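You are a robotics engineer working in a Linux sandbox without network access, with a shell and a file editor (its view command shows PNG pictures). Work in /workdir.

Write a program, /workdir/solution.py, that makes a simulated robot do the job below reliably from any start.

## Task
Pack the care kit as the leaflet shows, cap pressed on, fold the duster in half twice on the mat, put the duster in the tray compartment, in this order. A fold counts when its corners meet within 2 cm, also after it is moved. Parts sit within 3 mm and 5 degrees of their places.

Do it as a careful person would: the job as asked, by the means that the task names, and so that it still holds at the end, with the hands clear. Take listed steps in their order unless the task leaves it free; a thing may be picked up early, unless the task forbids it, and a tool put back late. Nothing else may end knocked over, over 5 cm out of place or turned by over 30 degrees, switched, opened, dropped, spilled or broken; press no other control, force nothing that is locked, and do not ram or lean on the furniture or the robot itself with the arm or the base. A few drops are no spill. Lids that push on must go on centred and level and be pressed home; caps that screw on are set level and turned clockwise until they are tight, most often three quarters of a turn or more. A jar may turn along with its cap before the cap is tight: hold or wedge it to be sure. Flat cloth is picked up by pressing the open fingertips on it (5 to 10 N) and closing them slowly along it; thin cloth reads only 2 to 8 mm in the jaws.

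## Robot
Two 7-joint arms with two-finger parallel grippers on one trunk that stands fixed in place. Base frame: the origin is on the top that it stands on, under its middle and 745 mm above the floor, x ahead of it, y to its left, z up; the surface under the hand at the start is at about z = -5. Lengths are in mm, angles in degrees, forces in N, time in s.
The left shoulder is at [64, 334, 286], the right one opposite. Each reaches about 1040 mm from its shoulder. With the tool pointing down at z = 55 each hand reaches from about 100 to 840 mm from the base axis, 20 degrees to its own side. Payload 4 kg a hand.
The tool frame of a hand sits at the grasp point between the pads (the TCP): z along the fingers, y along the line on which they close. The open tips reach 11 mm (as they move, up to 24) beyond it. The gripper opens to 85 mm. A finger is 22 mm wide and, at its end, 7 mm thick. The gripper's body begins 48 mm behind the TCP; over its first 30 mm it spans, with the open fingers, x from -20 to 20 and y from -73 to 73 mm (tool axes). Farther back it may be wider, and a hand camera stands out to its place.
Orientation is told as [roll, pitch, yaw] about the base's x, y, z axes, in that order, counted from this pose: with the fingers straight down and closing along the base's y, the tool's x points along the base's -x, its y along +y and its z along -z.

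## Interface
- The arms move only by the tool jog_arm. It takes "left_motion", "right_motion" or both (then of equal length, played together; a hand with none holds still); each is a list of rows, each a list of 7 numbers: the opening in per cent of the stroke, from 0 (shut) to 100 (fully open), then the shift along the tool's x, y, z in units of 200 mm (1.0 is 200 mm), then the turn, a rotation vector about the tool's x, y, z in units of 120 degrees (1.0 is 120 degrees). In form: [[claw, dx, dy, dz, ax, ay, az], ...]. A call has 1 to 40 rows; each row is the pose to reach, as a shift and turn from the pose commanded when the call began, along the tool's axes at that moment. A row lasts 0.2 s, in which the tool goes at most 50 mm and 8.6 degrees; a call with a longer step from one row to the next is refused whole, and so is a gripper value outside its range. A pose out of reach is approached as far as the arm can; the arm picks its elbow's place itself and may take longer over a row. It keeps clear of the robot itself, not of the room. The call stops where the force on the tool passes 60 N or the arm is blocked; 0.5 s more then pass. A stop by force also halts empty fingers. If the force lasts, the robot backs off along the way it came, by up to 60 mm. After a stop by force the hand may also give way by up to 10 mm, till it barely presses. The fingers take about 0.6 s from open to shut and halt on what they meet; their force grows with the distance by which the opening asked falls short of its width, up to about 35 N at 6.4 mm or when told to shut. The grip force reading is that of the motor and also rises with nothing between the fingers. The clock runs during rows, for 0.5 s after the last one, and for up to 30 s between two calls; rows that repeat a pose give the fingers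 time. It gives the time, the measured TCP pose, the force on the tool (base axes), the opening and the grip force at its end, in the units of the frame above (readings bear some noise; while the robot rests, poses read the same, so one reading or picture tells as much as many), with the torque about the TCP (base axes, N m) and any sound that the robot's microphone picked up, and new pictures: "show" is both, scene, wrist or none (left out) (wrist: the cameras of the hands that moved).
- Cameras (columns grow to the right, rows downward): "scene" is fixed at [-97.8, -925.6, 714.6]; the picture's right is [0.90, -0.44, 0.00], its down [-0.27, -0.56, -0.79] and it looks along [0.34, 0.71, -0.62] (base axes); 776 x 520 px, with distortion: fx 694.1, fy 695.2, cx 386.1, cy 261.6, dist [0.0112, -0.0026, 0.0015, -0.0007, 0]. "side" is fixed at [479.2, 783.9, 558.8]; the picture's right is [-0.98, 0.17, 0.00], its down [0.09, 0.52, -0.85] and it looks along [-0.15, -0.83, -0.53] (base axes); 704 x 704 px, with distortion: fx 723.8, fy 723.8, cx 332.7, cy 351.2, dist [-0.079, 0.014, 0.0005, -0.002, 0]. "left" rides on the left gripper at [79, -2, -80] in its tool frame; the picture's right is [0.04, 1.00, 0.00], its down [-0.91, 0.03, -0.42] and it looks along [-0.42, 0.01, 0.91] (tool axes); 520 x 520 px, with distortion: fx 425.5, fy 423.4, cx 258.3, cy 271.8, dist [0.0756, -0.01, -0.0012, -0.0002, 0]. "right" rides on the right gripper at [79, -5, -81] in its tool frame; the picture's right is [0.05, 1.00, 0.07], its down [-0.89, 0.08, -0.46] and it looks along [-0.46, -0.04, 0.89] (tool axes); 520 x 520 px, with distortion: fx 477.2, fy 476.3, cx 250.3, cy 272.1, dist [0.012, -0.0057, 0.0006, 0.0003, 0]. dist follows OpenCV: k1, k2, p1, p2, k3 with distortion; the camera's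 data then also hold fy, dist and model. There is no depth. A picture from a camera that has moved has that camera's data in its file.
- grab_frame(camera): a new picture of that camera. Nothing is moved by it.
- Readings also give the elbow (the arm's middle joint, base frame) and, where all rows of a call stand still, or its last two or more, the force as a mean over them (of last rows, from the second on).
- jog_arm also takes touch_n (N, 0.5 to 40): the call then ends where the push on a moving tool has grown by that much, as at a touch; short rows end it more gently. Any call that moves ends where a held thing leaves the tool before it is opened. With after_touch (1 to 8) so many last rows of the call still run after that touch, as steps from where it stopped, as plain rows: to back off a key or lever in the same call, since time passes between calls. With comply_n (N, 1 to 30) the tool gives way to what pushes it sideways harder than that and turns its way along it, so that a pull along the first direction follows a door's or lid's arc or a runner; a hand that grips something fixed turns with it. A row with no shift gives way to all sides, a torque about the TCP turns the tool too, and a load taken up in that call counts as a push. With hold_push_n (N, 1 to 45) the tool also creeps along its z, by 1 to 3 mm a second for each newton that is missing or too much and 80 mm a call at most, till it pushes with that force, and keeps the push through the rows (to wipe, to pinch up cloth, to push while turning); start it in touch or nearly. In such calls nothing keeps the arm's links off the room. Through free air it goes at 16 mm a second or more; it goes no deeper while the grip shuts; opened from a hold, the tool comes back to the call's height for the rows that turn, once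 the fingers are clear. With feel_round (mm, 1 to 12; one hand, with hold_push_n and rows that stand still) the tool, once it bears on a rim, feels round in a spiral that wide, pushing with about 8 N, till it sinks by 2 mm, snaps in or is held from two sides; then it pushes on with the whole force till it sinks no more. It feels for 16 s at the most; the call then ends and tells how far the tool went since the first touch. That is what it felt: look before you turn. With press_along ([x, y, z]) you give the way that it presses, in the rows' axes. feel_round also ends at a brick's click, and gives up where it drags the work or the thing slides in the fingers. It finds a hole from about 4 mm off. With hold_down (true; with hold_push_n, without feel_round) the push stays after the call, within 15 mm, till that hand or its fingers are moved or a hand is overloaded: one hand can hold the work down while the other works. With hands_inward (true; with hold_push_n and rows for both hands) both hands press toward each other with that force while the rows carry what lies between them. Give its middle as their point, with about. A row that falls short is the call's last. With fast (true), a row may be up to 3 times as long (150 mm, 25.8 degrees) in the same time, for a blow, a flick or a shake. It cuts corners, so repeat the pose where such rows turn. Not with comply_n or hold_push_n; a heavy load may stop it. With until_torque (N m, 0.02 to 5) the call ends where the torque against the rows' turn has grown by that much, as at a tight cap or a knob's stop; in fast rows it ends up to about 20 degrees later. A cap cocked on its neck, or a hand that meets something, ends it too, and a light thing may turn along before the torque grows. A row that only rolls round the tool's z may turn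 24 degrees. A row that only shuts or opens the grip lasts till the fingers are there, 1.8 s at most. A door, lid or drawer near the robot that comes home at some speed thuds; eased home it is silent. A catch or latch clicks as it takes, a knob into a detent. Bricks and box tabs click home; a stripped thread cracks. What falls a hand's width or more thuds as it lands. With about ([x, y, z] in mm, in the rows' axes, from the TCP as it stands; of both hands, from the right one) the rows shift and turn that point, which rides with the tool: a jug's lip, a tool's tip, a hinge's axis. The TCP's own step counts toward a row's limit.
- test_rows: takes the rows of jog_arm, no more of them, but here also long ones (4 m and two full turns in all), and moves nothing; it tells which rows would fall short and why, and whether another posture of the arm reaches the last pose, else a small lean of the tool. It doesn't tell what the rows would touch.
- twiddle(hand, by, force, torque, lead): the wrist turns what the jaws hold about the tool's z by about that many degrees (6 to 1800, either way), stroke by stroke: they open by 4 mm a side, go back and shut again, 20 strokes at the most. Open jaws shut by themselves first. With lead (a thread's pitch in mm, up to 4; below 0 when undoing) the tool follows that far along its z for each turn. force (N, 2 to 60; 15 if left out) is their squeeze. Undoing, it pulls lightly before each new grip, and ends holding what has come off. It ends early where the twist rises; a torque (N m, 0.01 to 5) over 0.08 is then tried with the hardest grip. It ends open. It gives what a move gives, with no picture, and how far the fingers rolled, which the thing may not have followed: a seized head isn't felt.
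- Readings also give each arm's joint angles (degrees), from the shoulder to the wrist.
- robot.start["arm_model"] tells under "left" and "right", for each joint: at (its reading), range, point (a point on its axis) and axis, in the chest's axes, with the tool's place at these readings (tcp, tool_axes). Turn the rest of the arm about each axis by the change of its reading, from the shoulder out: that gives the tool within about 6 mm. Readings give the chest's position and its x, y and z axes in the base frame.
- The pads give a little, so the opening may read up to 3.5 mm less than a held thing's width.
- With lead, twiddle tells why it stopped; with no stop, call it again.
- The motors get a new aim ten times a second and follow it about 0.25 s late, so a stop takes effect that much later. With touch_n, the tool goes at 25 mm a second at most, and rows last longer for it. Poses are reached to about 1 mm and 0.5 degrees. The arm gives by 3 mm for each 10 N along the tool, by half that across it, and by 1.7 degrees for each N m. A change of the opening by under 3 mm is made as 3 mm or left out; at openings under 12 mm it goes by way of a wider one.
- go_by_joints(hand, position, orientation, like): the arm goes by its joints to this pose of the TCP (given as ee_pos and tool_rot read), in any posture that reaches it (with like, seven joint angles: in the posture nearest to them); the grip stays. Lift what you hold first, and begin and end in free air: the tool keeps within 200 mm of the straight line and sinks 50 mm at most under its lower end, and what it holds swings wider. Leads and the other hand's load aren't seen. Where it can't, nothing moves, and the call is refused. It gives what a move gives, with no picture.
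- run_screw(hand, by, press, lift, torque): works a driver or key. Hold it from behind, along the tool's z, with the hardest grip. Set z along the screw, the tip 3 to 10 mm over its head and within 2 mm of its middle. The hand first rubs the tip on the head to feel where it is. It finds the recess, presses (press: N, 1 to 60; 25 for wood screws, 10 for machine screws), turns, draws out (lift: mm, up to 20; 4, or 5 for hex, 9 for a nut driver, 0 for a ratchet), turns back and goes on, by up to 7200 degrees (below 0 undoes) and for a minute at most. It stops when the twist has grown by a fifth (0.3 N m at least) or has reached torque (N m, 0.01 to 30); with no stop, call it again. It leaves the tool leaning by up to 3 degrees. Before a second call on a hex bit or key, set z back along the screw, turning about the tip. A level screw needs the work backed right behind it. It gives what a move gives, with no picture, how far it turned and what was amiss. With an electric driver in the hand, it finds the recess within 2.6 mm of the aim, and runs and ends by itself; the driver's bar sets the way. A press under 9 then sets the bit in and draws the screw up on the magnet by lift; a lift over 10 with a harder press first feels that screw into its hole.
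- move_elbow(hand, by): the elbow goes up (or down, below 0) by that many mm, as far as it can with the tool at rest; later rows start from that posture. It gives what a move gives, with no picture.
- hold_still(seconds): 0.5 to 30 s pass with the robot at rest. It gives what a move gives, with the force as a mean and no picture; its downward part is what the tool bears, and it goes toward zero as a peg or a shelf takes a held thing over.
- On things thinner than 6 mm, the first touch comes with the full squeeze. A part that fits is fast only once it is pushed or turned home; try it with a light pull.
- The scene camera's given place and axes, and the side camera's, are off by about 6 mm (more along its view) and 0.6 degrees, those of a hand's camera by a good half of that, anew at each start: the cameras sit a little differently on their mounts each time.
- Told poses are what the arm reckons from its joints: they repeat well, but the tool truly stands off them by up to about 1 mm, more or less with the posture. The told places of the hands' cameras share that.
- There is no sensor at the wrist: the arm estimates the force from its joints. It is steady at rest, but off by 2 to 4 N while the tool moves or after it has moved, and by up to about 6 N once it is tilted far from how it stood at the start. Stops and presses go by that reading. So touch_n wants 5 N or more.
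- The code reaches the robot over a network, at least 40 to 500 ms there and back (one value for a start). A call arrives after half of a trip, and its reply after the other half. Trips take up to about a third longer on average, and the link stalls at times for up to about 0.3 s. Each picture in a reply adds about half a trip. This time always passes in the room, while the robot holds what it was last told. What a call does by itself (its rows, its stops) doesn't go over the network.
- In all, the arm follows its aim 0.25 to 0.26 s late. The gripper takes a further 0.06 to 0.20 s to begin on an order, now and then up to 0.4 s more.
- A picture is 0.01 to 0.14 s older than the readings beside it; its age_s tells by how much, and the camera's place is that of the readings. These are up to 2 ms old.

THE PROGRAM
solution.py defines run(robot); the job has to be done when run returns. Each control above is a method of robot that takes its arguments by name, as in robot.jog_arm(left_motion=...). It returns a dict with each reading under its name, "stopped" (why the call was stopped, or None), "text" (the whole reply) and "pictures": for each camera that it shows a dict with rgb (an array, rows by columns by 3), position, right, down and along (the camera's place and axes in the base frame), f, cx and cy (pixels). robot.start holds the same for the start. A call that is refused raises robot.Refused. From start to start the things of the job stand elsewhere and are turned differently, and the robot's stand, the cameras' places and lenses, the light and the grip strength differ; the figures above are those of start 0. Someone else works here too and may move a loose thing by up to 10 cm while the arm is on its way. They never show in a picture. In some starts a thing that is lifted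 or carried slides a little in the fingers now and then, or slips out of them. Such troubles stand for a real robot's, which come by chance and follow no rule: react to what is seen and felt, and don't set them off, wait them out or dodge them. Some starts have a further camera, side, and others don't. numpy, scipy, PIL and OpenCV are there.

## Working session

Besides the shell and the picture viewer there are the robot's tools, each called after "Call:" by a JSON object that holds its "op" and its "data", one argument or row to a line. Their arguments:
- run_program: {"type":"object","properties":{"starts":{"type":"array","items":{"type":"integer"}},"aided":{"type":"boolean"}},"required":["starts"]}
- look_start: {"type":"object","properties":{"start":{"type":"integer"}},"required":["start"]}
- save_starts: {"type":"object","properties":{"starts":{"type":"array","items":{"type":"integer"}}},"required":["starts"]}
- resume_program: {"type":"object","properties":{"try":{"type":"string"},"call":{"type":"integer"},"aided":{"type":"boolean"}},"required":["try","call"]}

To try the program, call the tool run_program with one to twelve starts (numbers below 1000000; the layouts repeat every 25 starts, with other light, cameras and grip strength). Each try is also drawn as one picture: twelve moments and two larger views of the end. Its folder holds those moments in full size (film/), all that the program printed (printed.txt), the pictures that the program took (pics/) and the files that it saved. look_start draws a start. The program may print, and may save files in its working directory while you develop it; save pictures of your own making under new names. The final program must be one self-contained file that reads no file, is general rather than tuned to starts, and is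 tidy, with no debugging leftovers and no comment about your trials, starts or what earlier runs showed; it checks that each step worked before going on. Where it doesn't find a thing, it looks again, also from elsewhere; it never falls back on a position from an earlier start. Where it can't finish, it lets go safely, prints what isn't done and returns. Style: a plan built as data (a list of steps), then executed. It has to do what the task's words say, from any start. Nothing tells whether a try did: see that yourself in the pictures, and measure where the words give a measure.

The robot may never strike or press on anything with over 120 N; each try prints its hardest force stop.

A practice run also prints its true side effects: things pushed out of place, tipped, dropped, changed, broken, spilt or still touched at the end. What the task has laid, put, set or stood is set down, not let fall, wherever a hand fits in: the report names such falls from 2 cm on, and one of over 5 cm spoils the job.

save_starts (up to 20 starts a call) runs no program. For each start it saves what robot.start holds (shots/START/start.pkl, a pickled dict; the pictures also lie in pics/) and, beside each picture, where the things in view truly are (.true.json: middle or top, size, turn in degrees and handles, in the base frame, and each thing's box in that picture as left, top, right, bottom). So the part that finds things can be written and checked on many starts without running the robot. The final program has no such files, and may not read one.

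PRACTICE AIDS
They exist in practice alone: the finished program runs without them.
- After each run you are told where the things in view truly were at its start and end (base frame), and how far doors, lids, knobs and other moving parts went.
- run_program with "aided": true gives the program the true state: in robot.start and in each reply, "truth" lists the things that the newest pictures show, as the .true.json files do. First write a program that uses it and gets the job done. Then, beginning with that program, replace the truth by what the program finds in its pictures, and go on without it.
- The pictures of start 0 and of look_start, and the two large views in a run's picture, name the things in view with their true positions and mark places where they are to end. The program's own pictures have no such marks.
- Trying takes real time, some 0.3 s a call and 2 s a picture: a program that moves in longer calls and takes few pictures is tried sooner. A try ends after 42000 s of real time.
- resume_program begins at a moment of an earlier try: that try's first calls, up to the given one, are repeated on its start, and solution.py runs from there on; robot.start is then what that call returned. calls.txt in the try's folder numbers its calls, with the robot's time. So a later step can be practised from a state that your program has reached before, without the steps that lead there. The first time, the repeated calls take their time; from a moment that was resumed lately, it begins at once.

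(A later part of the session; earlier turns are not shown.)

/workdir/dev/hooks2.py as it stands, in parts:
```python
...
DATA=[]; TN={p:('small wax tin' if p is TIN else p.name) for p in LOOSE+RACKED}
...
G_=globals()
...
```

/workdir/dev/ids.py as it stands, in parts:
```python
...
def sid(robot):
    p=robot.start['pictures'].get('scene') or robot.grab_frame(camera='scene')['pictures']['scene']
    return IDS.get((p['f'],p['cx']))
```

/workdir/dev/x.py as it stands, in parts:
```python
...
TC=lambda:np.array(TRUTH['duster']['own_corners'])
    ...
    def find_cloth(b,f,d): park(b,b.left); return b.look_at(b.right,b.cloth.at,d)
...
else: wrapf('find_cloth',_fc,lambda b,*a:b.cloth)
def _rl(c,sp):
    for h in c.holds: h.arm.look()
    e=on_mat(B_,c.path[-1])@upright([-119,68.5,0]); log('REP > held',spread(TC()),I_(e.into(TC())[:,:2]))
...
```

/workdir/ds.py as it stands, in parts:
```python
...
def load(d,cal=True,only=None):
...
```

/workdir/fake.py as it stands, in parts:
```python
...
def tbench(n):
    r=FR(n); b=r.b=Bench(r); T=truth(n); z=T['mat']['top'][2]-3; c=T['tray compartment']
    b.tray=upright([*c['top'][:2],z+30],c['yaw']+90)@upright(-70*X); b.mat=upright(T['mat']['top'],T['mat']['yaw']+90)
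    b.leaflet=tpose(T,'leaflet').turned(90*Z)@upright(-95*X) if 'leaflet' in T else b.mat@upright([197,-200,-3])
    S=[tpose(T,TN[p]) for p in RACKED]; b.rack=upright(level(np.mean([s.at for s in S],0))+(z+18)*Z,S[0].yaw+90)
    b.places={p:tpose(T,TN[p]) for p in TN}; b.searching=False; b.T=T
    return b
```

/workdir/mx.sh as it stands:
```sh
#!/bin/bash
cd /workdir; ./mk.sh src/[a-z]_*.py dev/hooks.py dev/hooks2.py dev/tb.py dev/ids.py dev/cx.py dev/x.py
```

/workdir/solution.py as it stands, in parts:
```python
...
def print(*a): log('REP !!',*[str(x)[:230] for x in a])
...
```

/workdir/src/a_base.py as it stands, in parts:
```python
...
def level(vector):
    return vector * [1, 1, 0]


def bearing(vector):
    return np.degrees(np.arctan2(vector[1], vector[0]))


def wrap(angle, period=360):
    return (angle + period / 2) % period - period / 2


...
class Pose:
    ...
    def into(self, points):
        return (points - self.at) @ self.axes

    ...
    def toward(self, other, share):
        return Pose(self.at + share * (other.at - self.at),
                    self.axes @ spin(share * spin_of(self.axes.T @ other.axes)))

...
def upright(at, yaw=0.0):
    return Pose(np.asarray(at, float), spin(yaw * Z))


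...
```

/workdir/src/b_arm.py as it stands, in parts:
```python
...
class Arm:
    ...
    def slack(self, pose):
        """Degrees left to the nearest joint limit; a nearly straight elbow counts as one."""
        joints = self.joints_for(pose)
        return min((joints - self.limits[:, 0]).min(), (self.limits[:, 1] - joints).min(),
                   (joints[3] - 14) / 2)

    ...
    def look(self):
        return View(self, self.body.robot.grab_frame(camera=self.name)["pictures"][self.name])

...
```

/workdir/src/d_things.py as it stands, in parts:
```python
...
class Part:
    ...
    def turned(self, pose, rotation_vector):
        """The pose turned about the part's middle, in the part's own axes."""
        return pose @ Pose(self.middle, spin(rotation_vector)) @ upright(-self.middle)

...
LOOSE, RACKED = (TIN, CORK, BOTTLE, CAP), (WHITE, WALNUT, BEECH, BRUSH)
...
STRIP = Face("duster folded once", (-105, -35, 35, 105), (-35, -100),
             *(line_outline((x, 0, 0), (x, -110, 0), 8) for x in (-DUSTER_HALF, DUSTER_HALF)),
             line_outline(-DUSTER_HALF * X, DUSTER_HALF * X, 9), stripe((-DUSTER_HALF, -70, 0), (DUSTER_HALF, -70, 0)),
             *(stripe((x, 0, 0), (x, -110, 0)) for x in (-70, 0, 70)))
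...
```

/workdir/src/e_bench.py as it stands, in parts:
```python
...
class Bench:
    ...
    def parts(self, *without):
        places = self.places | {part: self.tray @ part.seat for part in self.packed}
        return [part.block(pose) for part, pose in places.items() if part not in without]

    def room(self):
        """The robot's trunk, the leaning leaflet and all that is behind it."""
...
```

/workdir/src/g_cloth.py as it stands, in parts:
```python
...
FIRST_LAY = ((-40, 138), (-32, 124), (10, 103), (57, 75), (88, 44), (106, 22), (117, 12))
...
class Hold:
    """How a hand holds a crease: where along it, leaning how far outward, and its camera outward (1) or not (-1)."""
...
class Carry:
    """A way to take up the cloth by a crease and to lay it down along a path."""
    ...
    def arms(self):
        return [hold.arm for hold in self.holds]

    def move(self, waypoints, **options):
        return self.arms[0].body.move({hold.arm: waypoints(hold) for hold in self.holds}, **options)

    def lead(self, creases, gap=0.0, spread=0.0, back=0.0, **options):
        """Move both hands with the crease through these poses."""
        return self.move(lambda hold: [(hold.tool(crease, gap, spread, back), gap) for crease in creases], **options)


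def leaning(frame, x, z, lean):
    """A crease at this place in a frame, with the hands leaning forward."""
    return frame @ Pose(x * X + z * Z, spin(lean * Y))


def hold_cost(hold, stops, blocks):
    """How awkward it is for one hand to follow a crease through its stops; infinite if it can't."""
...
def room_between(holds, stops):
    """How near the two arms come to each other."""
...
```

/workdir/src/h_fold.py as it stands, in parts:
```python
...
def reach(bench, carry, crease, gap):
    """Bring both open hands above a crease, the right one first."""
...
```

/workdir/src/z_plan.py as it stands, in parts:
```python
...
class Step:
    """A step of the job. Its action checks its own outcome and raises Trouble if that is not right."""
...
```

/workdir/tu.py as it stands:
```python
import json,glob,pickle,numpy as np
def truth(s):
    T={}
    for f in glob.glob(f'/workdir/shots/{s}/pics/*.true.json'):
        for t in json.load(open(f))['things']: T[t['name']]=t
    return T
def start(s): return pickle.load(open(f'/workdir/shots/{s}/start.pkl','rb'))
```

View /workdir/v/m.png

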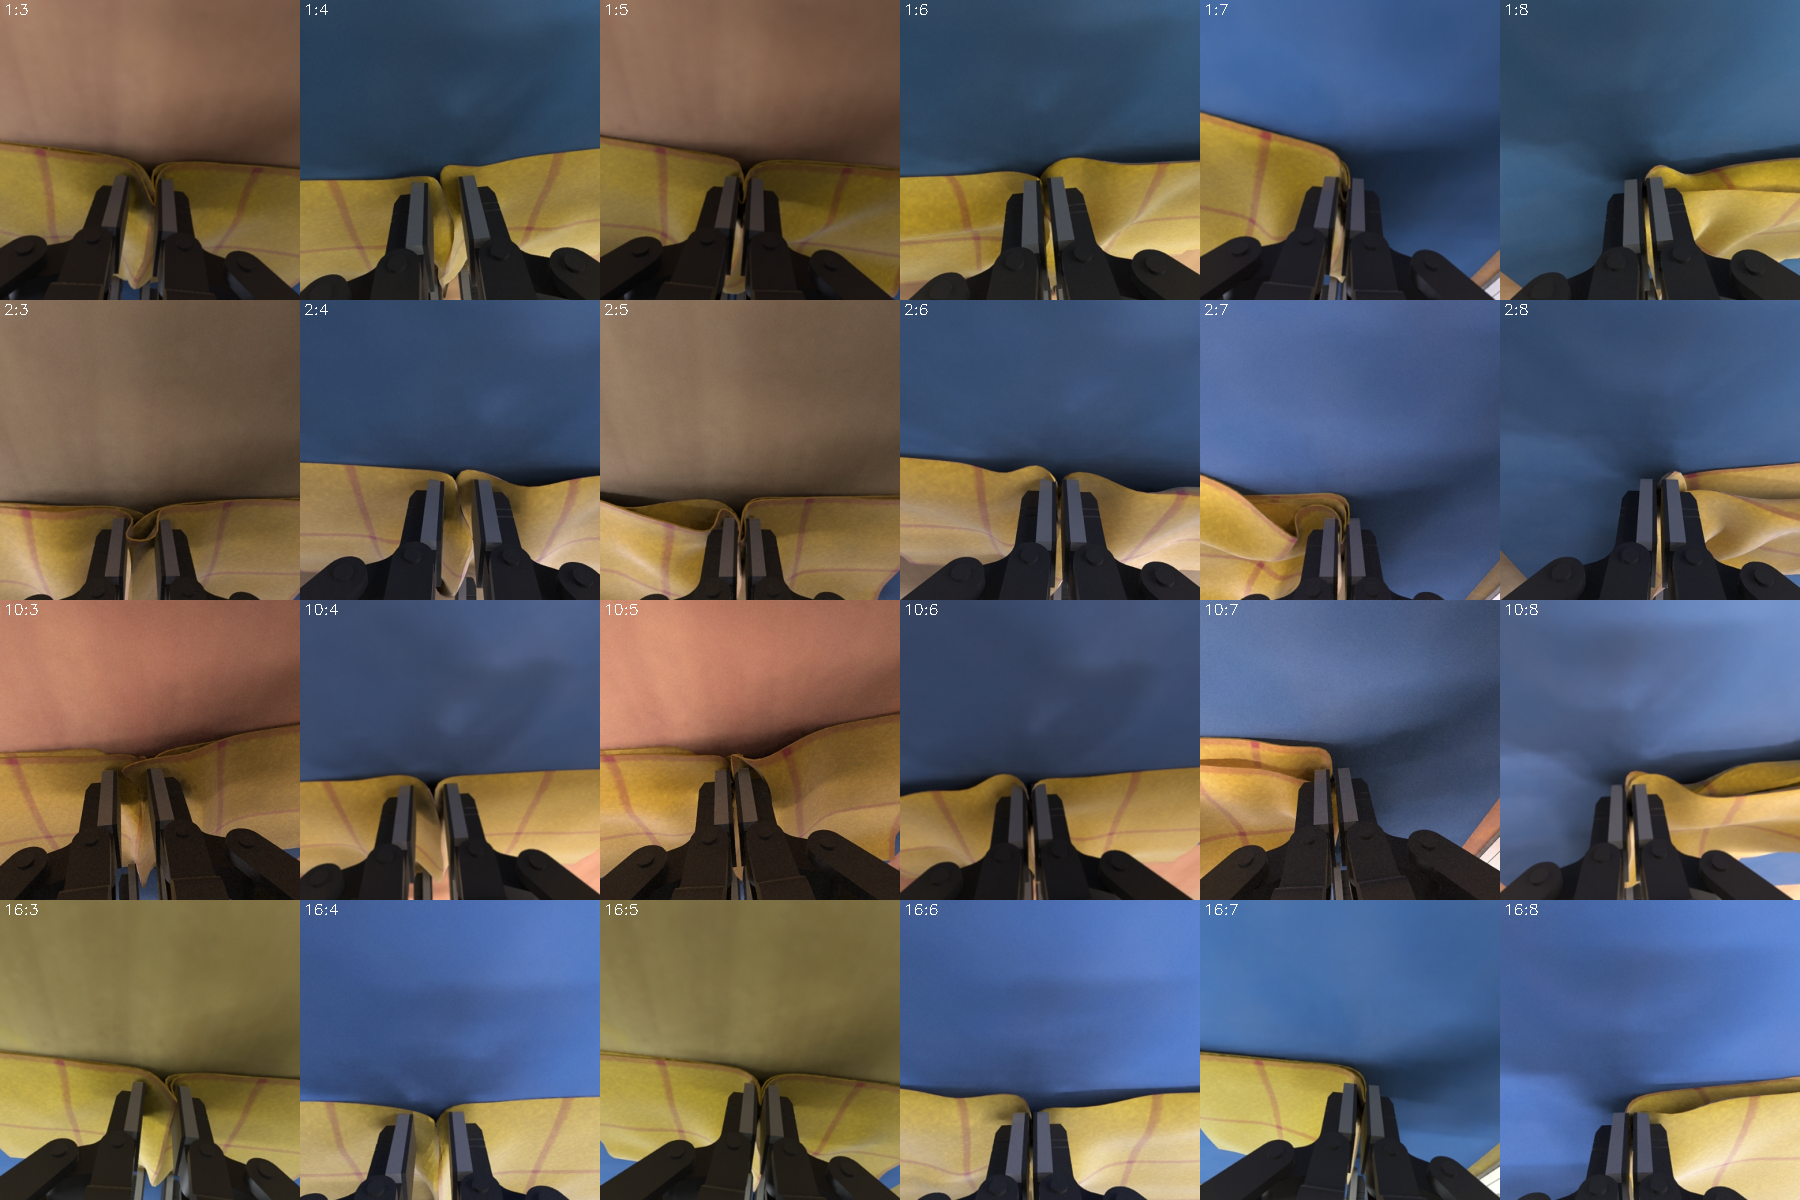

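```bash
cd /workdir && ls; ls runs/020_* | head -20; for n in $(ls runs | cut -d_ -f1 | uniq); do echo -n "$n:$(ls -d runs/${n}_* | wc -l) "; done; echo; cat mk.sh; cat dev/hooks2.py
```

```text
dev
dry.py
ds.py
ed.py
fake.py
lay.py
lg.sh
mk.sh
mkids.py
mont.py
mx.sh
pics
pv.py
rep.sh
rows.py
runs
seq.py
sh.py
shots
show.py
solution.py
src
start0
t12.py
t13.py
t14.py
t15.py
t16.py
truth_all.txt
tu.py
v
runs/020_start14:
calls.txt
film
film.png
log.txt
pics
printed.txt
solution.py

runs/020_start16:
calls.txt
film
film.png
log.txt
pics
printed.txt
solution.py

runs/020_start6:
calls.txt
003:1 004:1 005:1 007:4 009:6 010:6 011:6 012:6 013:6 014:6 015:1 016:1 017:6 018:6 019:4 020:3 021:7 022:6 023:4 024:5 025:6 026:8 027:3 028:4 029:4 030:1 031:1 032:12 033:2 034:8 035:3 036:8 037:2 038:4 039:5 040:6 041:8 042:6 043:6 
#!/bin/bash
# mk.sh files... : builds solution.py with the arm model embedded (for resumes)
cd /workdir; cat "$@" > solution.py
python3 - <<'F'
import pickle,sys; sys.path.insert(0,'/workdir')
from tu import *
open('/workdir/solution.py','a').write('AM=%r\n'%pickle.dumps(start(0)['arm_model']).hex())
F

import builtins, traceback, sys
DATA=[]; TN={p:('small wax tin' if p is TIN else p.name) for p in LOOSE+RACKED}
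def print(*a): log('REP !!',*[str(x)[:230] for x in a])
def _stack(): return '/'.join(f.name for f in traceback.extract_stack()[:-2] if f.name not in('<module>','run','carry_out','_run','w','_look','<genexpr>','look_at','_co','_judge') and 'solution' in f.filename)
def _look(self):
    Spy.tag=_stack(); p=self.body.robot.grab_frame(camera=self.name)['pictures'][self.name]
    DATA.append(dict(tag=Spy.tag,n=Body.n,pic={**p,'rgb':cv2.imencode('.png',p['rgb'])[1]},truth=Spy.last.get('truth'),hand=self.name,cam=(self.camera_error.at,self.camera_error.axes),
        reply={k:v for k,v in self.body.reply.items() if k.startswith(('left_','right_'))}))
    return View(self,p)
Arm.look=_look
def terr(part,pose):
    t=TRUTH.get(TN[part])
    return (pose.out(part.middle)-t['centre'],'tilt',round(np.degrees(np.arccos(np.clip(pose.axes[2,2],-1,1)))),t['tilt']) if t else (pose.out(part.middle),'tilt',round(np.degrees(np.arccos(np.clip(pose.axes[2,2],-1,1)))))
def trace(o,name,f):
    g=o[name] if isinstance(o,dict) else getattr(o,name)
    def w(*a,**k):
        t=time.process_time(); r=g(*a,**k); log('TR',name,*f(r,*a,**k),'(%.1fs)'%(time.process_time()-t)); return r
    o.__setitem__(name,w) if isinstance(o,dict) else setattr(o,name,w)
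G_=globals()
trace(Bench,'judge',lambda r,b,p,*a,**k:(_stack().split('/')[-2:],p.name,[round(float(x[1]),2) for x in r[:3]],*(terr(p,r[0][0]) if r else ())))
trace(G_,'plan_transfer',lambda r,b,p,*a:(p.name,)+((r.cost,'pitch',round(np.degrees(np.arctan2(r.grip.axes[2,0],-r.grip.axes[2,2])))) if r else (None,)))
trace(G_,'grip_seen',lambda r,p,g,v,*a:(p.name,(g@r.inverse()).at,spin_of((g@r.inverse()).axes),round(support(p.shape,v.tool@r.inverse(),[v]),2)*100,*terr(p,v.tool@r.inverse())))
trace(G_,'proud_by',lambda r,b,p:(p.name,r,TRUTH and TRUTH[TN[p]]['foot_top_z'][0]-TRUTH['wooden tray']['foot_top_z'][1]-p.seat.at[2]))
def _P(p): return None if p is None else (p.at,p.axes)
def dump_state(b):
    return dict(n=Body.n,**{k:_P(getattr(b,k)) for k in('tray','mat','rack','leaflet')},places={p.name:_P(q) for p,q in b.places.items()},packed=[p.name for p in b.packed],cam=[_P(b.left.camera_error),_P(b.right.camera_error)],searching=b.searching,tcp=b.right.pose.at)
def load_state(b,s):
    N={p.name:p for p in TN}
    for k in('tray','mat','rack','leaflet'): setattr(b,k,s[k] and Pose(*s[k]))
    b.places={N[k]:Pose(*v) for k,v in s['places'].items()}; b.packed=[N[k] for k in s['packed']]; b.searching=s['searching']
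    b.left.camera_error,b.right.camera_error=[Pose(*c) for c in s['cam']]
STATES={}
_carry=carry_out
def _co(b,step):
    STATES[step.name]=dump_state(b); log('REP STEP',step.name,'#%d'%Body.n); return _carry(b,step)
carry_out=_co
_run=run
def run(robot):
    try: _run(Spy(robot))
    except Exception: log('REP CRASH',traceback.format_exc()[-900:])
    finally: pickle.dump(DATA,open('data.pkl','wb')); pickle.dump(STATES,open('states.pkl','wb')); log('REP END')
```

```bash
cd /workdir && for n in 012 014 017 018 021 022 024 025 026 028; do d=$(ls -d runs/${n}_* | head -1); echo "== $n: $(grep -E '^def ' $d/solution.py | tail -9 | sed 's/def //; s/(.*//' | tr '\n' ' ')"; grep -E '^(VAR|V|CFG|P|VARS|EXP)[A-Z]* ?=' $d/solution.py | cut -c1-330; done; ls shots/0; python3 -c "
import json
for t in json.load(open('/workdir/shots/0/pics/000_scene.true.json')):
    if t['name'] in('duster','mat','tray compartment'): print(t)"
```

```text
== 012: pinch fold1 scoop rz fold1r shut snap sid run 
== 014: rz fold1r shut snap spread lay stroke sid run 
== 017: snap spread lay stroke tips rep pat sid run 
== 018: snap spread lay stroke tips rep pat sid run 
== 021: spread lay stroke tips rep pat fold1o sid run 
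== 022: spread lay stroke tips rep pat fold1o sid run 
== 024: spread lay stroke tips rep pat fold1o sid run 
== 025: spread lay stroke tips rep pat fold1o sid run 
== 026: spread lay stroke tips rep pat fold1o sid run 
== 028: rep pat fold1o sid turn HA ik gbj run 
pics
start.pklTraceback (most recent call last):
  File "<string>", line 4, in <module>
    if t['name'] in('duster','mat','tray compartment'): print(t)
       ~^^^^^^^^
TypeError: string indices must be integers, not 'str'
```

View /workdir/start0/pics/000_side.png

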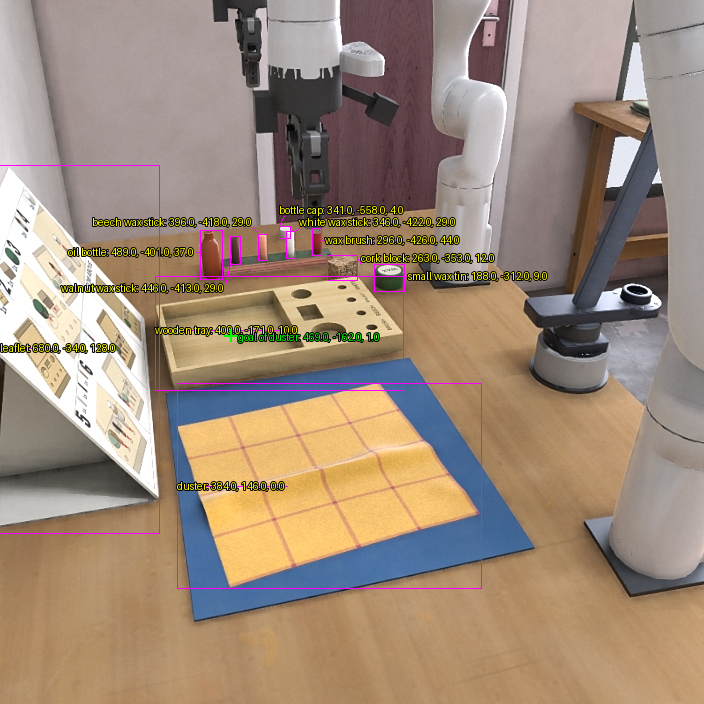

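```bash
cd /workdir && for n in 010 013 022 025; do d=$(ls -d runs/${n}_* | head -1); echo "== $n"; sed -n '/^def run/,$p' $d/solution.py | grep -v '^AM=' | cut -c1-230 | head -24; for e in $(ls -dv runs/${n}_*); do tail -n 3 $e/printed.txt | cut -c1-110 | tr '\n' '|'; echo; done; done
```

```text
== 010
def run(robot):
    b=B(robot); S=sid(robot)
    V={0:(60,25,10,45,1),25:(70,25,10,45,2),50:(60,18,7,45,3),75:(70,25,7,55,1),100:(60,25,5,38,2),125:(52,25,10,55,3)}[S]; print(V)
    C=fold1(b,G=V[0],side=V[1],F=V[2])
    b.go({'right':[([400,-300,300],rpy([0,0,60]))]})
    v=unit(C[0]+C[3]-C[1]-C[2]); v[2]=0; u=np.cross(v,Z); m=C.mean(0); m[2]=0; h='left'
    R=rpy([0,0,azi(u)]); L=V[3]
    e=(C[1]+C[2])/2+u*65; e[2]=0
    scoop(b,h,e,v,R,L)
    c=e+v*139; r=139-L-5; LE={1:45,2:0,3:30}[V[4]]
    arc=lambda f:T(c-v*r*np.cos(np.pi*f)+Z*(0.9*r*np.sin(np.pi*f)+14*f),lean(azi(v),LE*f)@R)
    b.go({h:[arc(f) for f in np.linspace(0,.7,8)[1:]]},step=14); b.duster()
    b.go({h:[arc(f) for f in np.linspace(.7,1,4)[1:]]},step=12,show='wrist')
    p=c+v*r; R1=b.cmd[h][1]
    if V[4]==1:
        b.go({h:[T(p+Z*26,R1,30)]},n=4,show='wrist'); b.go({h:[T(p+Z*40+v*70,R1,30)]},step=10,show='wrist')
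    elif V[4]==2:
        b.go({h:[T(p+Z*14,R1,25)]},n=3,show='wrist'); b.go({h:[T(p+Z*12+v*70,R1,25)]},step=10,show='wrist')
    else:
        b.go({h:[T(p+Z*16,R1,13)]},n=2,show='wrist'); b.go({h:[T(p+Z*16+v*60,R1,13)]},step=10,show='wrist')
    b.go({h:[T(p+Z*80+v*60,R,80),(c+v*70+Z*170,lean(azi(u),15)@R,85)]},show='wrist'); b.duster()






== 013
def run(robot):
    b=B(robot); S=sid(robot); LE=18; A,Bh='right','left'
    at,p1,p2,G,Fd,drag={0:(20,14,4,50,4,30),25:(20,14,4,55,4,30),50:(50,16,4,50,4,30),75:(20,18,5,50,4,50),100:(80,18,4,52,4,30),125:(14,12,3,52,3,30)}[S]; print(at,p1,p2,G,Fd,drag)
    C=fold1r(b)
    u=unit(C[3]-C[2]); u[2]=0; v=np.cross(Z,u); m=(C[2]+C[3])/2; m[2]=-2; w=-v
    k=11*np.cos(np.radians(LE)); up=11*np.sin(np.radians(LE))
    V={'left':rpy([0,0,azi(u)+270]),'right':rpy([0,0,azi(u)+90])}
    R={'left':lean(azi(v),LE)@V['left'],'right':lean(azi(-v),LE)@V['right']}
    a={A:m+w*(139-5-k)+Z*up,Bh:m+w*(p2+k)+Z*up}
    q=m+w*at
    b.go({Bh:[T(q+Z*60,V[Bh],G),T(q+Z*8,V[Bh],G)]},step=30)
    b.go({Bh:[(None,None)]},hold=7,hold_push_n=Fd)
    b.go({Bh:[(b.cmd[Bh][0]+w*p1,None)]},n=6,hold_push_n=Fd)
    b.go({Bh:[(b.cmd[Bh][0]+Z*15,None),T(a[Bh]+Z*15,R[Bh],G)]},step=10,show='wrist'); b.duster('left')
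    b.go({A:[T(a[A]+Z*60-v*30,R[A],G),T(a[A]+Z*15,R[A],G)]},step=30)
    b.go({h:[T(a[h]+Z*6,R[h],G)] for h in a},step=10)
    shut(b,list(a),8); snap(b,Bh)
    d=u
    b.go({h:[T(a[h]+Z*150,R[h])] for h in a},step=12)
    a={h:a[h]+d*80 for h in a}
    lay(b,a,R,d,8,drag)
    b.go({h:[T(a[h]+Z*9,R[h],30)] for h in a},n=3)
    b.go({h:[T(a[h]+Z*120+v*(40 if h=='left' else -40),R[h],50)] for h in a},step=20); b.duster(); b.duster('left')
    b.go({h:[T(a[h]+Z*50,R[h],50),T(a[h]+Z*9,R[h],50)] for h in a},step=20)






== 022
def run(robot):
    b=B(robot); S=sid(robot); A,Bh='right','left'; F=6; G=52
    over,push,nh,LB,LA,ins={0:(-5,38,2,20,20,6),25:(-5,25,2,20,20,6),50:(-70,100,2,-15,35,14),75:(-5,35,1,0,20,-2),100:(-70,100,1,20,20,6),125:(18,0,0,20,20,6)}[S]
    tr={t['name']:t for t in robot.start['truth']}
    C,mc,um,vm=fold1o(b,over=over,xend=122)
    u=unit(C[3]-C[2]); u[2]=0; v=np.cross(Z,u); m=C.mean(0); m[2]-=1; w=-v
    V={'left':rpy([0,0,azi(u)+270]),'right':rpy([0,0,azi(u)+90])}
    RR=lambda h,t: lean(azi(v if h=='left' else w),t)@V[h]
    P=lambda h,s,t: m+w*(s+11*np.cos(np.radians(t))*(1 if h=='left' else -1)*(1 if t>=0 else -1))+Z*11*abs(np.sin(np.radians(t)))
    if push:
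        q=P(A,137,20); a={A:q} if nh==1 else {A:q-u*85,Bh:q+u*85}; g=85 if nh==1 else 46; R={h:lean(azi(w),20)@V[h] for h in a}
        b.go({h:[T(a[h]+Z*80,R[h],g),T(a[h]+Z*20,R[h],g),T(a[h]+Z*6,R[h],g)] for h in a},step=30)
        b.go({h:[(None,None)] for h in a},hold=6,hold_push_n=4)
        b.go({h:[(b.cmd[h][0]+v*push,None)] for h in a},step=5,hold_push_n=4)
        b.go({h:[(b.cmd[h][0]+Z*80,None)] for h in a},step=25)
        c=m+w*70+v*push
        b.go({'left':[(c+vm*140+Z*150,V['left'])],'right':[(c-vm*130+Z*150,V['right'])]})
        C2=b.duster('side'); print('REP push',np.round((C2-C)@np.c_[u,v,Z]).astype(int).tolist()); C=C2
        u=unit(C[3]-C[2]); u[2]=0; v=np.cross(Z,u); m=C.mean(0); m[2]-=1; w=-v
    R={A:RR(A,LA),Bh:RR(Bh,LB)}; a={A:P(A,135,LA)+Z*3,Bh:P(Bh,ins,LB)}; o={A:w,Bh:v}
    b.go({h:[T(a[h]+Z*80+o[h]*30,R[h],G),T(a[h]+Z*20,R[h],G),T(a[h]+Z*4-R[h][:,2]*3,R[h],G)] for h in a},step=30)
    shut(b,list(a),F,show='wrist'); print('REP gaps',[b.last[h+'_finger_gap'] for h in a])
    d=um; a={h:a[h]+o[h]*2 for h in a}
    b.go({h:[T(a[h]+Z*150,R[h])] for h in a},step=12); rep(b,'hang',u,Bh)






== 025
def run(robot):
    b=B(robot); S=sid(robot); A,Bh='right','left'; F=8; LB=20; iB=6; over=36
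    GB,GA,LA,iA,seq={0:(58,62,20,135,0),25:(58,62,20,135,1),50:(62,68,20,135,0),75:(62,68,20,135,1),100:(60,62,20,128,0),125:(60,62,0,143,1)}[S]
    C,mc,um,vm=fold1o(b,over=over)
    u=unit(C[3]-C[2]); u[2]=0; v=np.cross(Z,u); m=C.mean(0); m[2]-=1; w=-v
    V={'left':rpy([0,0,azi(u)+270]),'right':rpy([0,0,azi(u)+90])}
    RR=lambda h,t: lean(azi(v if h=='left' else w),t)@V[h]
    P=lambda h,s,t: m+w*(s+11*np.cos(np.radians(t))*(1 if h=='left' else -1)*(1 if t>=0 else -1))+Z*11*abs(np.sin(np.radians(t)))
    R={A:RR(A,LA),Bh:RR(Bh,LB)}; a={A:P(A,iA,LA)+Z*3,Bh:P(Bh,iB,LB)}; o={A:w,Bh:v}; G={A:GA,Bh:GB}
    ims={A:[],Bh:[]}
    def keep():
        for h in a: ims[h].append(b.last['pictures'][h]['rgb'][230:480,100:440])
        print('REP',[b.last[h+'_finger_gap'] for h in a])
    b.go({h:[T(a[h]+Z*80+o[h]*30,R[h],G[h]),T(a[h]+Z*20,R[h],G[h]),T(a[h]+Z*4-R[h][:,2]*3,R[h],G[h])] for h in a},step=30)
    b.go({h:[(None,None)] for h in a},hold=7,hold_push_n=F,show='wrist'); keep()
    if seq: b.go({A:[(None,None)],Bh:[(None,None,GB-28)]},n=7,hold_push_n=F,show='wrist'); keep()
    else: b.go({h:[(None,None,G[h]-18)] for h in a},n=4,hold_push_n=F,show='wrist'); keep()
    b.go({A:[(None,None,GA-32)],Bh:[(None,None,GB-28)]},n=6,hold_push_n=F,show='wrist'); keep()
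    g={A:GA-32,Bh:GB-28}; a[Bh]=a[Bh]+v*3
    b.go({h:[T(a[h]+Z*6,R[h],g[h])] for h in a},n=2,hold=1,show='wrist'); keep()
    b.go({h:[T(a[h]+Z*5,R[h],g[h]*f) for f in np.linspace(.85,0,6)] for h in a},hold=3,show='wrist'); keep()
    a={h:a[h]+o[h]*1 for h in a}
    b.go({h:[T(a[h]+Z*40,R[h])] for h in a},step=12,show='wrist'); keep()
    b.go({h:[T(a[h]+Z*150,R[h])] for h in a},step=12,show='wrist'); keep(); rep(b,'hang',u,Bh)
```

```bash
cd /workdir && cat fake.py t12.py tu.py | cut -c1-220; sed -n '/^class Bench/,/def look_at/p' src/e_bench.py; sed -n '/^def park/,/^def /p' src/e_bench.py
```

```text
exec(open('/workdir/ds.py').read())
from tu import start
import copy
class FR:
    class Refused(Exception): pass
    def __init__(s,n): s.start=start(n); s.r={k:v for k,v in s.start.items() if k!='pictures'}; s.r.update(stopped=None,text=''); s.log=[]; s.b=None
    def grab_frame(s,camera): return s.start
    def setp(s,h,p):
        a=getattr(s.b,h); s.r[h+'_ee_pos']=p.at; s.r[h+'_tool_rot']=Rotation.from_matrix(p.axes@FINGERS_DOWN).as_euler('xyz',degrees=True); s.r[h+'_joint angles']=a.joints_for(p); s.log.append((h,p))
    def go_by_joints(s,hand,position,orientation,like):
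        s.setp(hand,Pose(np.array(position),Rotation.from_euler('xyz',orientation,degrees=True).as_matrix()@FINGERS_DOWN)); return s.r
    def jog_arm(s,**k):
        for h in('left','right'):
            if h+'_motion' in k: a=getattr(s.b,h); s.setp(h,a.aim); s.r[h+'_finger_gap']=a.aim_gap
        return s.r
def tbench(n):
    r=FR(n); b=r.b=Bench(r); T=truth(n); z=T['mat']['top'][2]-3; c=T['tray compartment']
    b.tray=upright([*c['top'][:2],z+30],c['yaw']+90)@upright(-70*X); b.mat=upright(T['mat']['top'],T['mat']['yaw']+90)
    b.leaflet=tpose(T,'leaflet').turned(90*Z)@upright(-95*X) if 'leaflet' in T else b.mat@upright([197,-200,-3])
    S=[tpose(T,TN[p]) for p in RACKED]; b.rack=upright(level(np.mean([s.at for s in S],0))+(z+18)*Z,S[0].yaw+90)
    b.places={p:tpose(T,TN[p]) for p in TN}; b.searching=False; b.T=T
    return b
import sys,time
from fake import *
import tu
dsc=lambda c:'-' if not c.holds else '%d:%s'%(c.cost,''.join('%s%d%s'%(h.arm.name[0].upper(),h.lean,'o' if h.camera>0 else 'i') for h in c.holds))
for n in eval(sys.argv[1]):
    b=tbench(n); b.packed=list(LOOSE+RACKED); t=time.time()
    C=np.array(tu.truth(n)['duster']['own_corners']); du=upright(level(C.mean(0))+b.mat.at[2]*Z,bearing(C[3]-C[0]))
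    W=lambda p:(*np.round(b.mat.into(p.at)[:2]).astype(int).tolist(),round(wrap(bearing(p.axes[:,1])-90-b.mat.yaw)))
    c=plan_first(b,du); t=time.time()-t
    if not c.holds: print(n,'none'); continue
    p=c.path[-1]; st=upright(level(p.at)+b.mat.at[2]*Z,bearing(p.axes[:,1]))@upright(117*Y); c2=plan_second(b,st,square_places(b)); q=c2.path[-1]+-4*Z; c3=plan_last(b,q)
    print(n,'%.0fs'%t,W(st),round(np.degrees(np.arccos(p.axes[2,2]))),dsc(c),W(q@upright(-68.5*X)),dsc(c2),dsc(c3),round(np.degrees(np.arccos(c3.path[-1].axes[2,2]))),flush=True)
import json,glob,pickle,numpy as np
def truth(s):
    T={}
    for f in glob.glob(f'/workdir/shots/{s}/pics/*.true.json'):
        for t in json.load(open(f))['things']: T[t['name']]=t
    return T
def start(s): return pickle.load(open(f'/workdir/shots/{s}/start.pkl','rb'))
class Bench:
    """What is known of the work on the table, and the ways to look at it."""

    def __init__(self, robot):
        self.body = Body(robot)
        self.left, self.right = self.body.left, self.body.right
        self.tray = self.mat = self.rack = self.leaflet = self.cloth = self.cloth_tone = None
        self.places, self.last_near, self.packed = {}, {}, []
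        self.searching, self.tray_moved = True, False

    @property
    def table(self):
        return NOMINAL_TABLE if self.tray is None else self.tray.at[2] - TRAY_HEIGHT

    def ground(self):
        """The table and the low things on which a part can rest."""
        blocks = [Block(upright(self.table * Z), (-2e3, -2e3, -500), (2e3, 2e3, 0))]
        for pose, (x, y) in ((self.mat, MAT_HALF), (self.rack, RACK_HALF)):
            blocks += [] if pose is None else [Block(pose, (-x, -y, -40), (x, y, 0))]
        if self.tray is not None:
            (x, y), (length, width) = TRAY_HALF, COMPARTMENT_HALF
            near, far = COMPARTMENT_MIDDLE[0] - length, COMPARTMENT_MIDDLE[0] + length
            blocks += [Block(self.tray, (x0, y0, -40), (x1, y1, top)) for x0, y0, x1, y1, top in (
                (-x, -y, near, y, 0), (far, -y, x, y, 0), (-x, -y, x, -width, 0), (-x, width, x, y, 0),
                (-x, -y, x, y, -COMPARTMENT_DEPTH))]
        return blocks

    def floor_at(self, point):
        """The height of the ground under a point."""
        tops = [(block, block.pose.at[2] + block.high[2]) for block in self.ground()]
        return max(top for block, top in tops if block.distance(level(point) + (top - 1) * Z) < 0)

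    def parts(self, *without):
        places = self.places | {part: self.tray @ part.seat for part in self.packed}
        return [part.block(pose) for part, pose in places.items() if part not in without]

    def room(self):
        """The robot's trunk, the leaning leaflet and all that is behind it."""
        blocks = self.body.blocks(self.table)
        if self.leaflet is not None:
            blocks += [Block(self.leaflet, (LEAFLET_DEPTH, -2e3, -500), (2e3, 2e3, 2e3))]
            blocks += [Block(self.leaflet, (LEAFLET_RISE[0] * step / 8, -LEAFLET_HALF, -40),
                             (LEAFLET_DEPTH, LEAFLET_HALF, LEAFLET_RISE[2] * (step + 1) / 8)) for step in range(8)]
        return blocks

    def blocks(self, arm, *without):
        """All that an arm has to keep clear of. While a part is missing, it may stand anywhere."""
        other = self.left if arm is self.right else self.right
        unknown = [Block(upright(self.table * Z), (-2e3, -2e3, 0), (2e3, 2e3, 95))] if self.searching else []
        return self.ground() + self.parts(*without) + self.room() + other.blocks() + unknown

    def look_at(self, arm, target, distance, turn=0.0, pitch=20.0, part=None):
def park(bench, arm):
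    """Put a hand out of the way, high up by its own shoulder: on the outer side once that is known to be free."""
    blocks = bench.blocks(arm)
    for azimuth in np.sign(arm.shoulder[1]) * np.array([-20] if bench.leaflet is None else [70, 110, 30, -20]):
        pose = Pose(arm.shoulder + spin(azimuth * Z) @ X * 150 + 165 * Z, hand_axes(azimuth + 180))
        if arm.clearance([pose], blocks) > 45:
            break
    arm.travel(pose, blocks)
```

```bash
cd /workdir && cp dev/x.py dev/x_full.py && cat dev/ids.py | cut -c1-200 && cat dry.py && python3 - <<'F'
s=open('/workdir/dev/x_full.py').read()
s=s[:s.index("def _rl(")]
s+='''
TR_=[]
def true_strip(b):
    b.right.look(); C=TC(); return upright(level(C.mean(0))+b.mat.at[2]*Z,b.cloth.yaw+wrap(bearing(C[0]+C[3]-C[1]-C[2])-b.cloth.yaw,180))@upright(1.5*Y)
def press(c,H,gaps=None,F=8,rows=1,dwell=7):
    c.arms[0].body.move({h.arm:[(h.arm.aim,(gaps or {}).get(h,h.arm.aim_gap))] for h in H},rows=rows,dwell=dwell,hold_push_n=F)
def flatten(b,c):
    tool=lambda h,x,y,back:h.tool(c.source@upright(np.sign(h.place)*np.array([x,y,0])),0,0,back)
    c.move(lambda h:[(tool(h,70,-3,30),0)],step=30,dwell=1); c.move(lambda h:[tool(h,70,-3,4)],step=10,dwell=1)
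    press(c,c.holds,F=6)
    c.move(lambda h:[h.arm.aim+np.sign(h.place)*(c.source.axes@[25,1,0])],step=3,dwell=1,hold_push_n=6)
    c.move(lambda h:[tool(h,95,0,15),tool(h,50,0,50)],step=15)
def trial(b,name,mode='sim',G=55,F=8,LB=20,LA=20,iB=4,iA=4,rise=0,stages=(45,35,20,0),dx=0):
    body=b.body; st=true_strip(b); C0=TC(); w=138; src=st@upright([dx,-(w/2+1),0])
    B,A=Hold(b.left,w/2-11-iB,LB,1),Hold(b.right,11+iA-w/2,LA,1); c=Carry(0,(B,A),src,())
    rec=dict(name=name,at=b.mat.into(st.at),yaw=wrap(st.yaw-b.mat.yaw),C=[st.into(C0)],pics=[],gaps=[]); TR_.append(rec)
    def snap(both=False):
        B.arm.look(); rec['pics'].append(len(DATA)-1); rec['C'].append(st.into(TC())); rec['gaps'].append((B.arm.gap,A.arm.gap))
        if both: A.arm.look()
    def down(H):
        body.move({h.arm:[(h.tool(src,G,0,20),G)] for h in H},step=30); body.move({h.arm:[h.tool(src,G,0,4)] for h in H},step=8,dwell=1); press(c,H,F=F)
    def close(H,P,stages,look=True):
        for g in stages:
            press(c,P,{h:min(g,h.arm.aim_gap) for h in H},F,rows=max(1,round((H[0].arm.aim_gap-g)/4)),dwell=1 if g else 3)
            if look: snap(g in(35,0))
    if len(TR_)==1: reach(b,c,src,G)
    else: c.lead([src],G,back=40,dwell=1)
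    if mode=='sim': down((B,A)); close((B,A),(B,A),stages)
    if mode=='A':
        down((A,)); close((A,),(A,),(0,),False); A.arm.move(A.tool(src+(rise+2)*Z,0,0),step=8,dwell=1); down((B,)); close((B,),(B,),stages)
    if mode=='B':
        down((B,)); close((B,),(B,),stages); B.arm.move(B.tool(src+rise*Z,0,0),step=8,dwell=1); down((A,)); close((A,),(A,),(0,),False)
    c.lead([src+12*Z],0,2,step=8,dwell=1); snap(True)
    c.lead([src+3*Z],0,0,step=8); c.lead([src+4*Z],40,0,rows=4); c.lead([src+45*Z],40,0,step=15); snap()
    flatten(b,c); pickle.dump(TR_,open('trials.pkl','wb'))
def exp(b,attempt):
    S=sid(b.body.robot) if 'DRY' not in G_ else 0; find_cloth(b,STRIP,400)
    for k in range(NT):
        name=list(VARS)[(k+S)%len(VARS)]; trial(b,name,**VARS[name])
PLAN=[Step('f',find_furniture),Step('t',cloth_bench),Step('1',fold_first,(),1),Step('x',exp,(),1)]
NT=8; VARS=dict(sim={},A0=dict(mode='A'),A25=dict(mode='A',rise=25),B=dict(mode='B',rise=10))
'''
open('/workdir/dev/x.py','w').write(s)
F
./mx.sh; python3 dry.py '(0,)' 2>&1 | tail -5
```

```text
IDS= {(570.6, 374.9): 3, (528.6, 386.4): 75, (708.0, 376.0): 175, (540.2, 383.5): 23, (527.7, 387.7): 8, (524.4, 394.9): 225, (651.3, 388.3): 5, (729.5, 411.3): 17, (729.5, 375.7): 26, (722.2, 386.5):
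def sid(robot):
    p=robot.start['pictures'].get('scene') or robot.grab_frame(camera='scene')['pictures']['scene']
    return IDS.get((p['f'],p['cx']))
# dry run of solution.py with a fake robot (no physics, start pictures only)
import sys,os,traceback; sys.path.insert(0,'/workdir'); os.makedirs('/tmp/dry',exist_ok=True); os.chdir('/tmp/dry')
import tu
for n in eval(sys.argv[1]):
    G={'DRY':1}; exec(compile(open('/workdir/solution.py').read(),'solution.py','exec'),G); np=G['np']; Rotation=G['Rotation']; arms={}
    oi=G['Arm'].__init__
    def ni(s,body,name): arms[name]=s; oi(s,body,name)
    G['Arm'].__init__=ni
    class FR:
        class Refused(Exception): pass
        def __init__(s): s.start=tu.start(n); s.start['truth']=list(tu.truth(n).values()); s.r={k:v for k,v in s.start.items() if k!='pictures'}; s.r.update(stopped=None,text=''); s.worst=99
        def grab_frame(s,camera): return s.start
        def setp(s,h,p):
            s.r[h+'_ee_pos']=p.at; s.r[h+'_tool_rot']=Rotation.from_matrix(p.axes@G['FINGERS_DOWN']).as_euler('xyz',degrees=True); s.r[h+'_joint angles']=arms[h].joints_for(p); s.worst=min(s.worst,arms[h].slack(p))
        def go_by_joints(s,hand,position,orientation,like): s.setp(hand,G['Pose'](np.array(position),Rotation.from_euler('xyz',orientation,degrees=True).as_matrix()@G['FINGERS_DOWN'])); return s.r
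        def jog_arm(s,**k):
            for h in arms:
                if h+'_motion' in k: s.setp(h,arms[h].aim); s.r[h+'_finger_gap']=max(3,arms[h].aim_gap)
            return s.r
    r=FR(); G['run'](r); L=open('log.txt').read()
    print(n,'slack %.1f'%r.worst,[l[:150] for l in L.split('\n') if '!!' in l],L[L.index('CRASH'):][-500:] if 'CRASH' in L else '')
numpy/_core/fromnumeric.py:3860: RuntimeWarning: Mean of empty slice.
  return _methods._mean(a, axis=axis, dtype=dtype,
numpy/_core/_methods.py:144: RuntimeWarning: invalid value encountered in divide
  ret = ret.dtype.type(ret / rcount)
0 slack 11.8 [] 
```

```bash
cd /workdir && cat > t17.py <<'F'
import sys,time
from fake import *
import tu
for n in range(25):
    b=tbench(n); b.packed=list(LOOSE+RACKED)
    C=np.array(tu.truth(n)['duster']['own_corners']); du=upright(level(C.mean(0))+b.mat.at[2]*Z,b.mat.yaw+wrap(bearing(C[3]-C[0])-b.mat.yaw,90))
    out=[]
    for u,yaw,lean in ((35,0,20),(35,0,5),(80,0,20),(35,-20,20),(35,-40,20)):
        st=b.mat@upright([u,223,0],yaw); path=[leaning(st.turned(-90*Z),x,z,lean) for x,z in FIRST_LAY]
        corners=[du,du+150*Z,path[0]]; stops=[(du,55),*((a.toward(c,s),0) for a,c in zip(corners,corners[1:]) for s in (.3,.6,.85)),*((c,0) for c in path)]
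        best=(-99,)
        for cl,cr in product((1,-1),(1,-1)):
            H=(Hold(b.left,113,0,cl),Hold(b.right,-113,0,cr)); sl=min(h.arm.slack(h.tool(*s)) for h in H for s in stops[1:]); r=room_between(H,stops)
            hc=sum(hold_cost(h,stops[1:],b.parts()+b.room()) for h in H)
            best=max(best,(min(r,30)-50*(hc==np.inf),r,sl,hc))
        out.append('%3.0f/%2.0f/%-3.0f'%best[1:])
    print('%2d'%n,'mat',b.mat.at[:2].round().astype(int),round(b.mat.yaw),'du',b.mat.into(du.at)[:2].round().astype(int),round(wrap(du.yaw-b.mat.yaw)),'sl %.0f'%b.left.slack(Hold(b.left,113,0,1).tool(du,55)),*out,flush=True)
F
nohup python3 t17.py > t17.txt 2>&1 &
```

```text
(no output)
```

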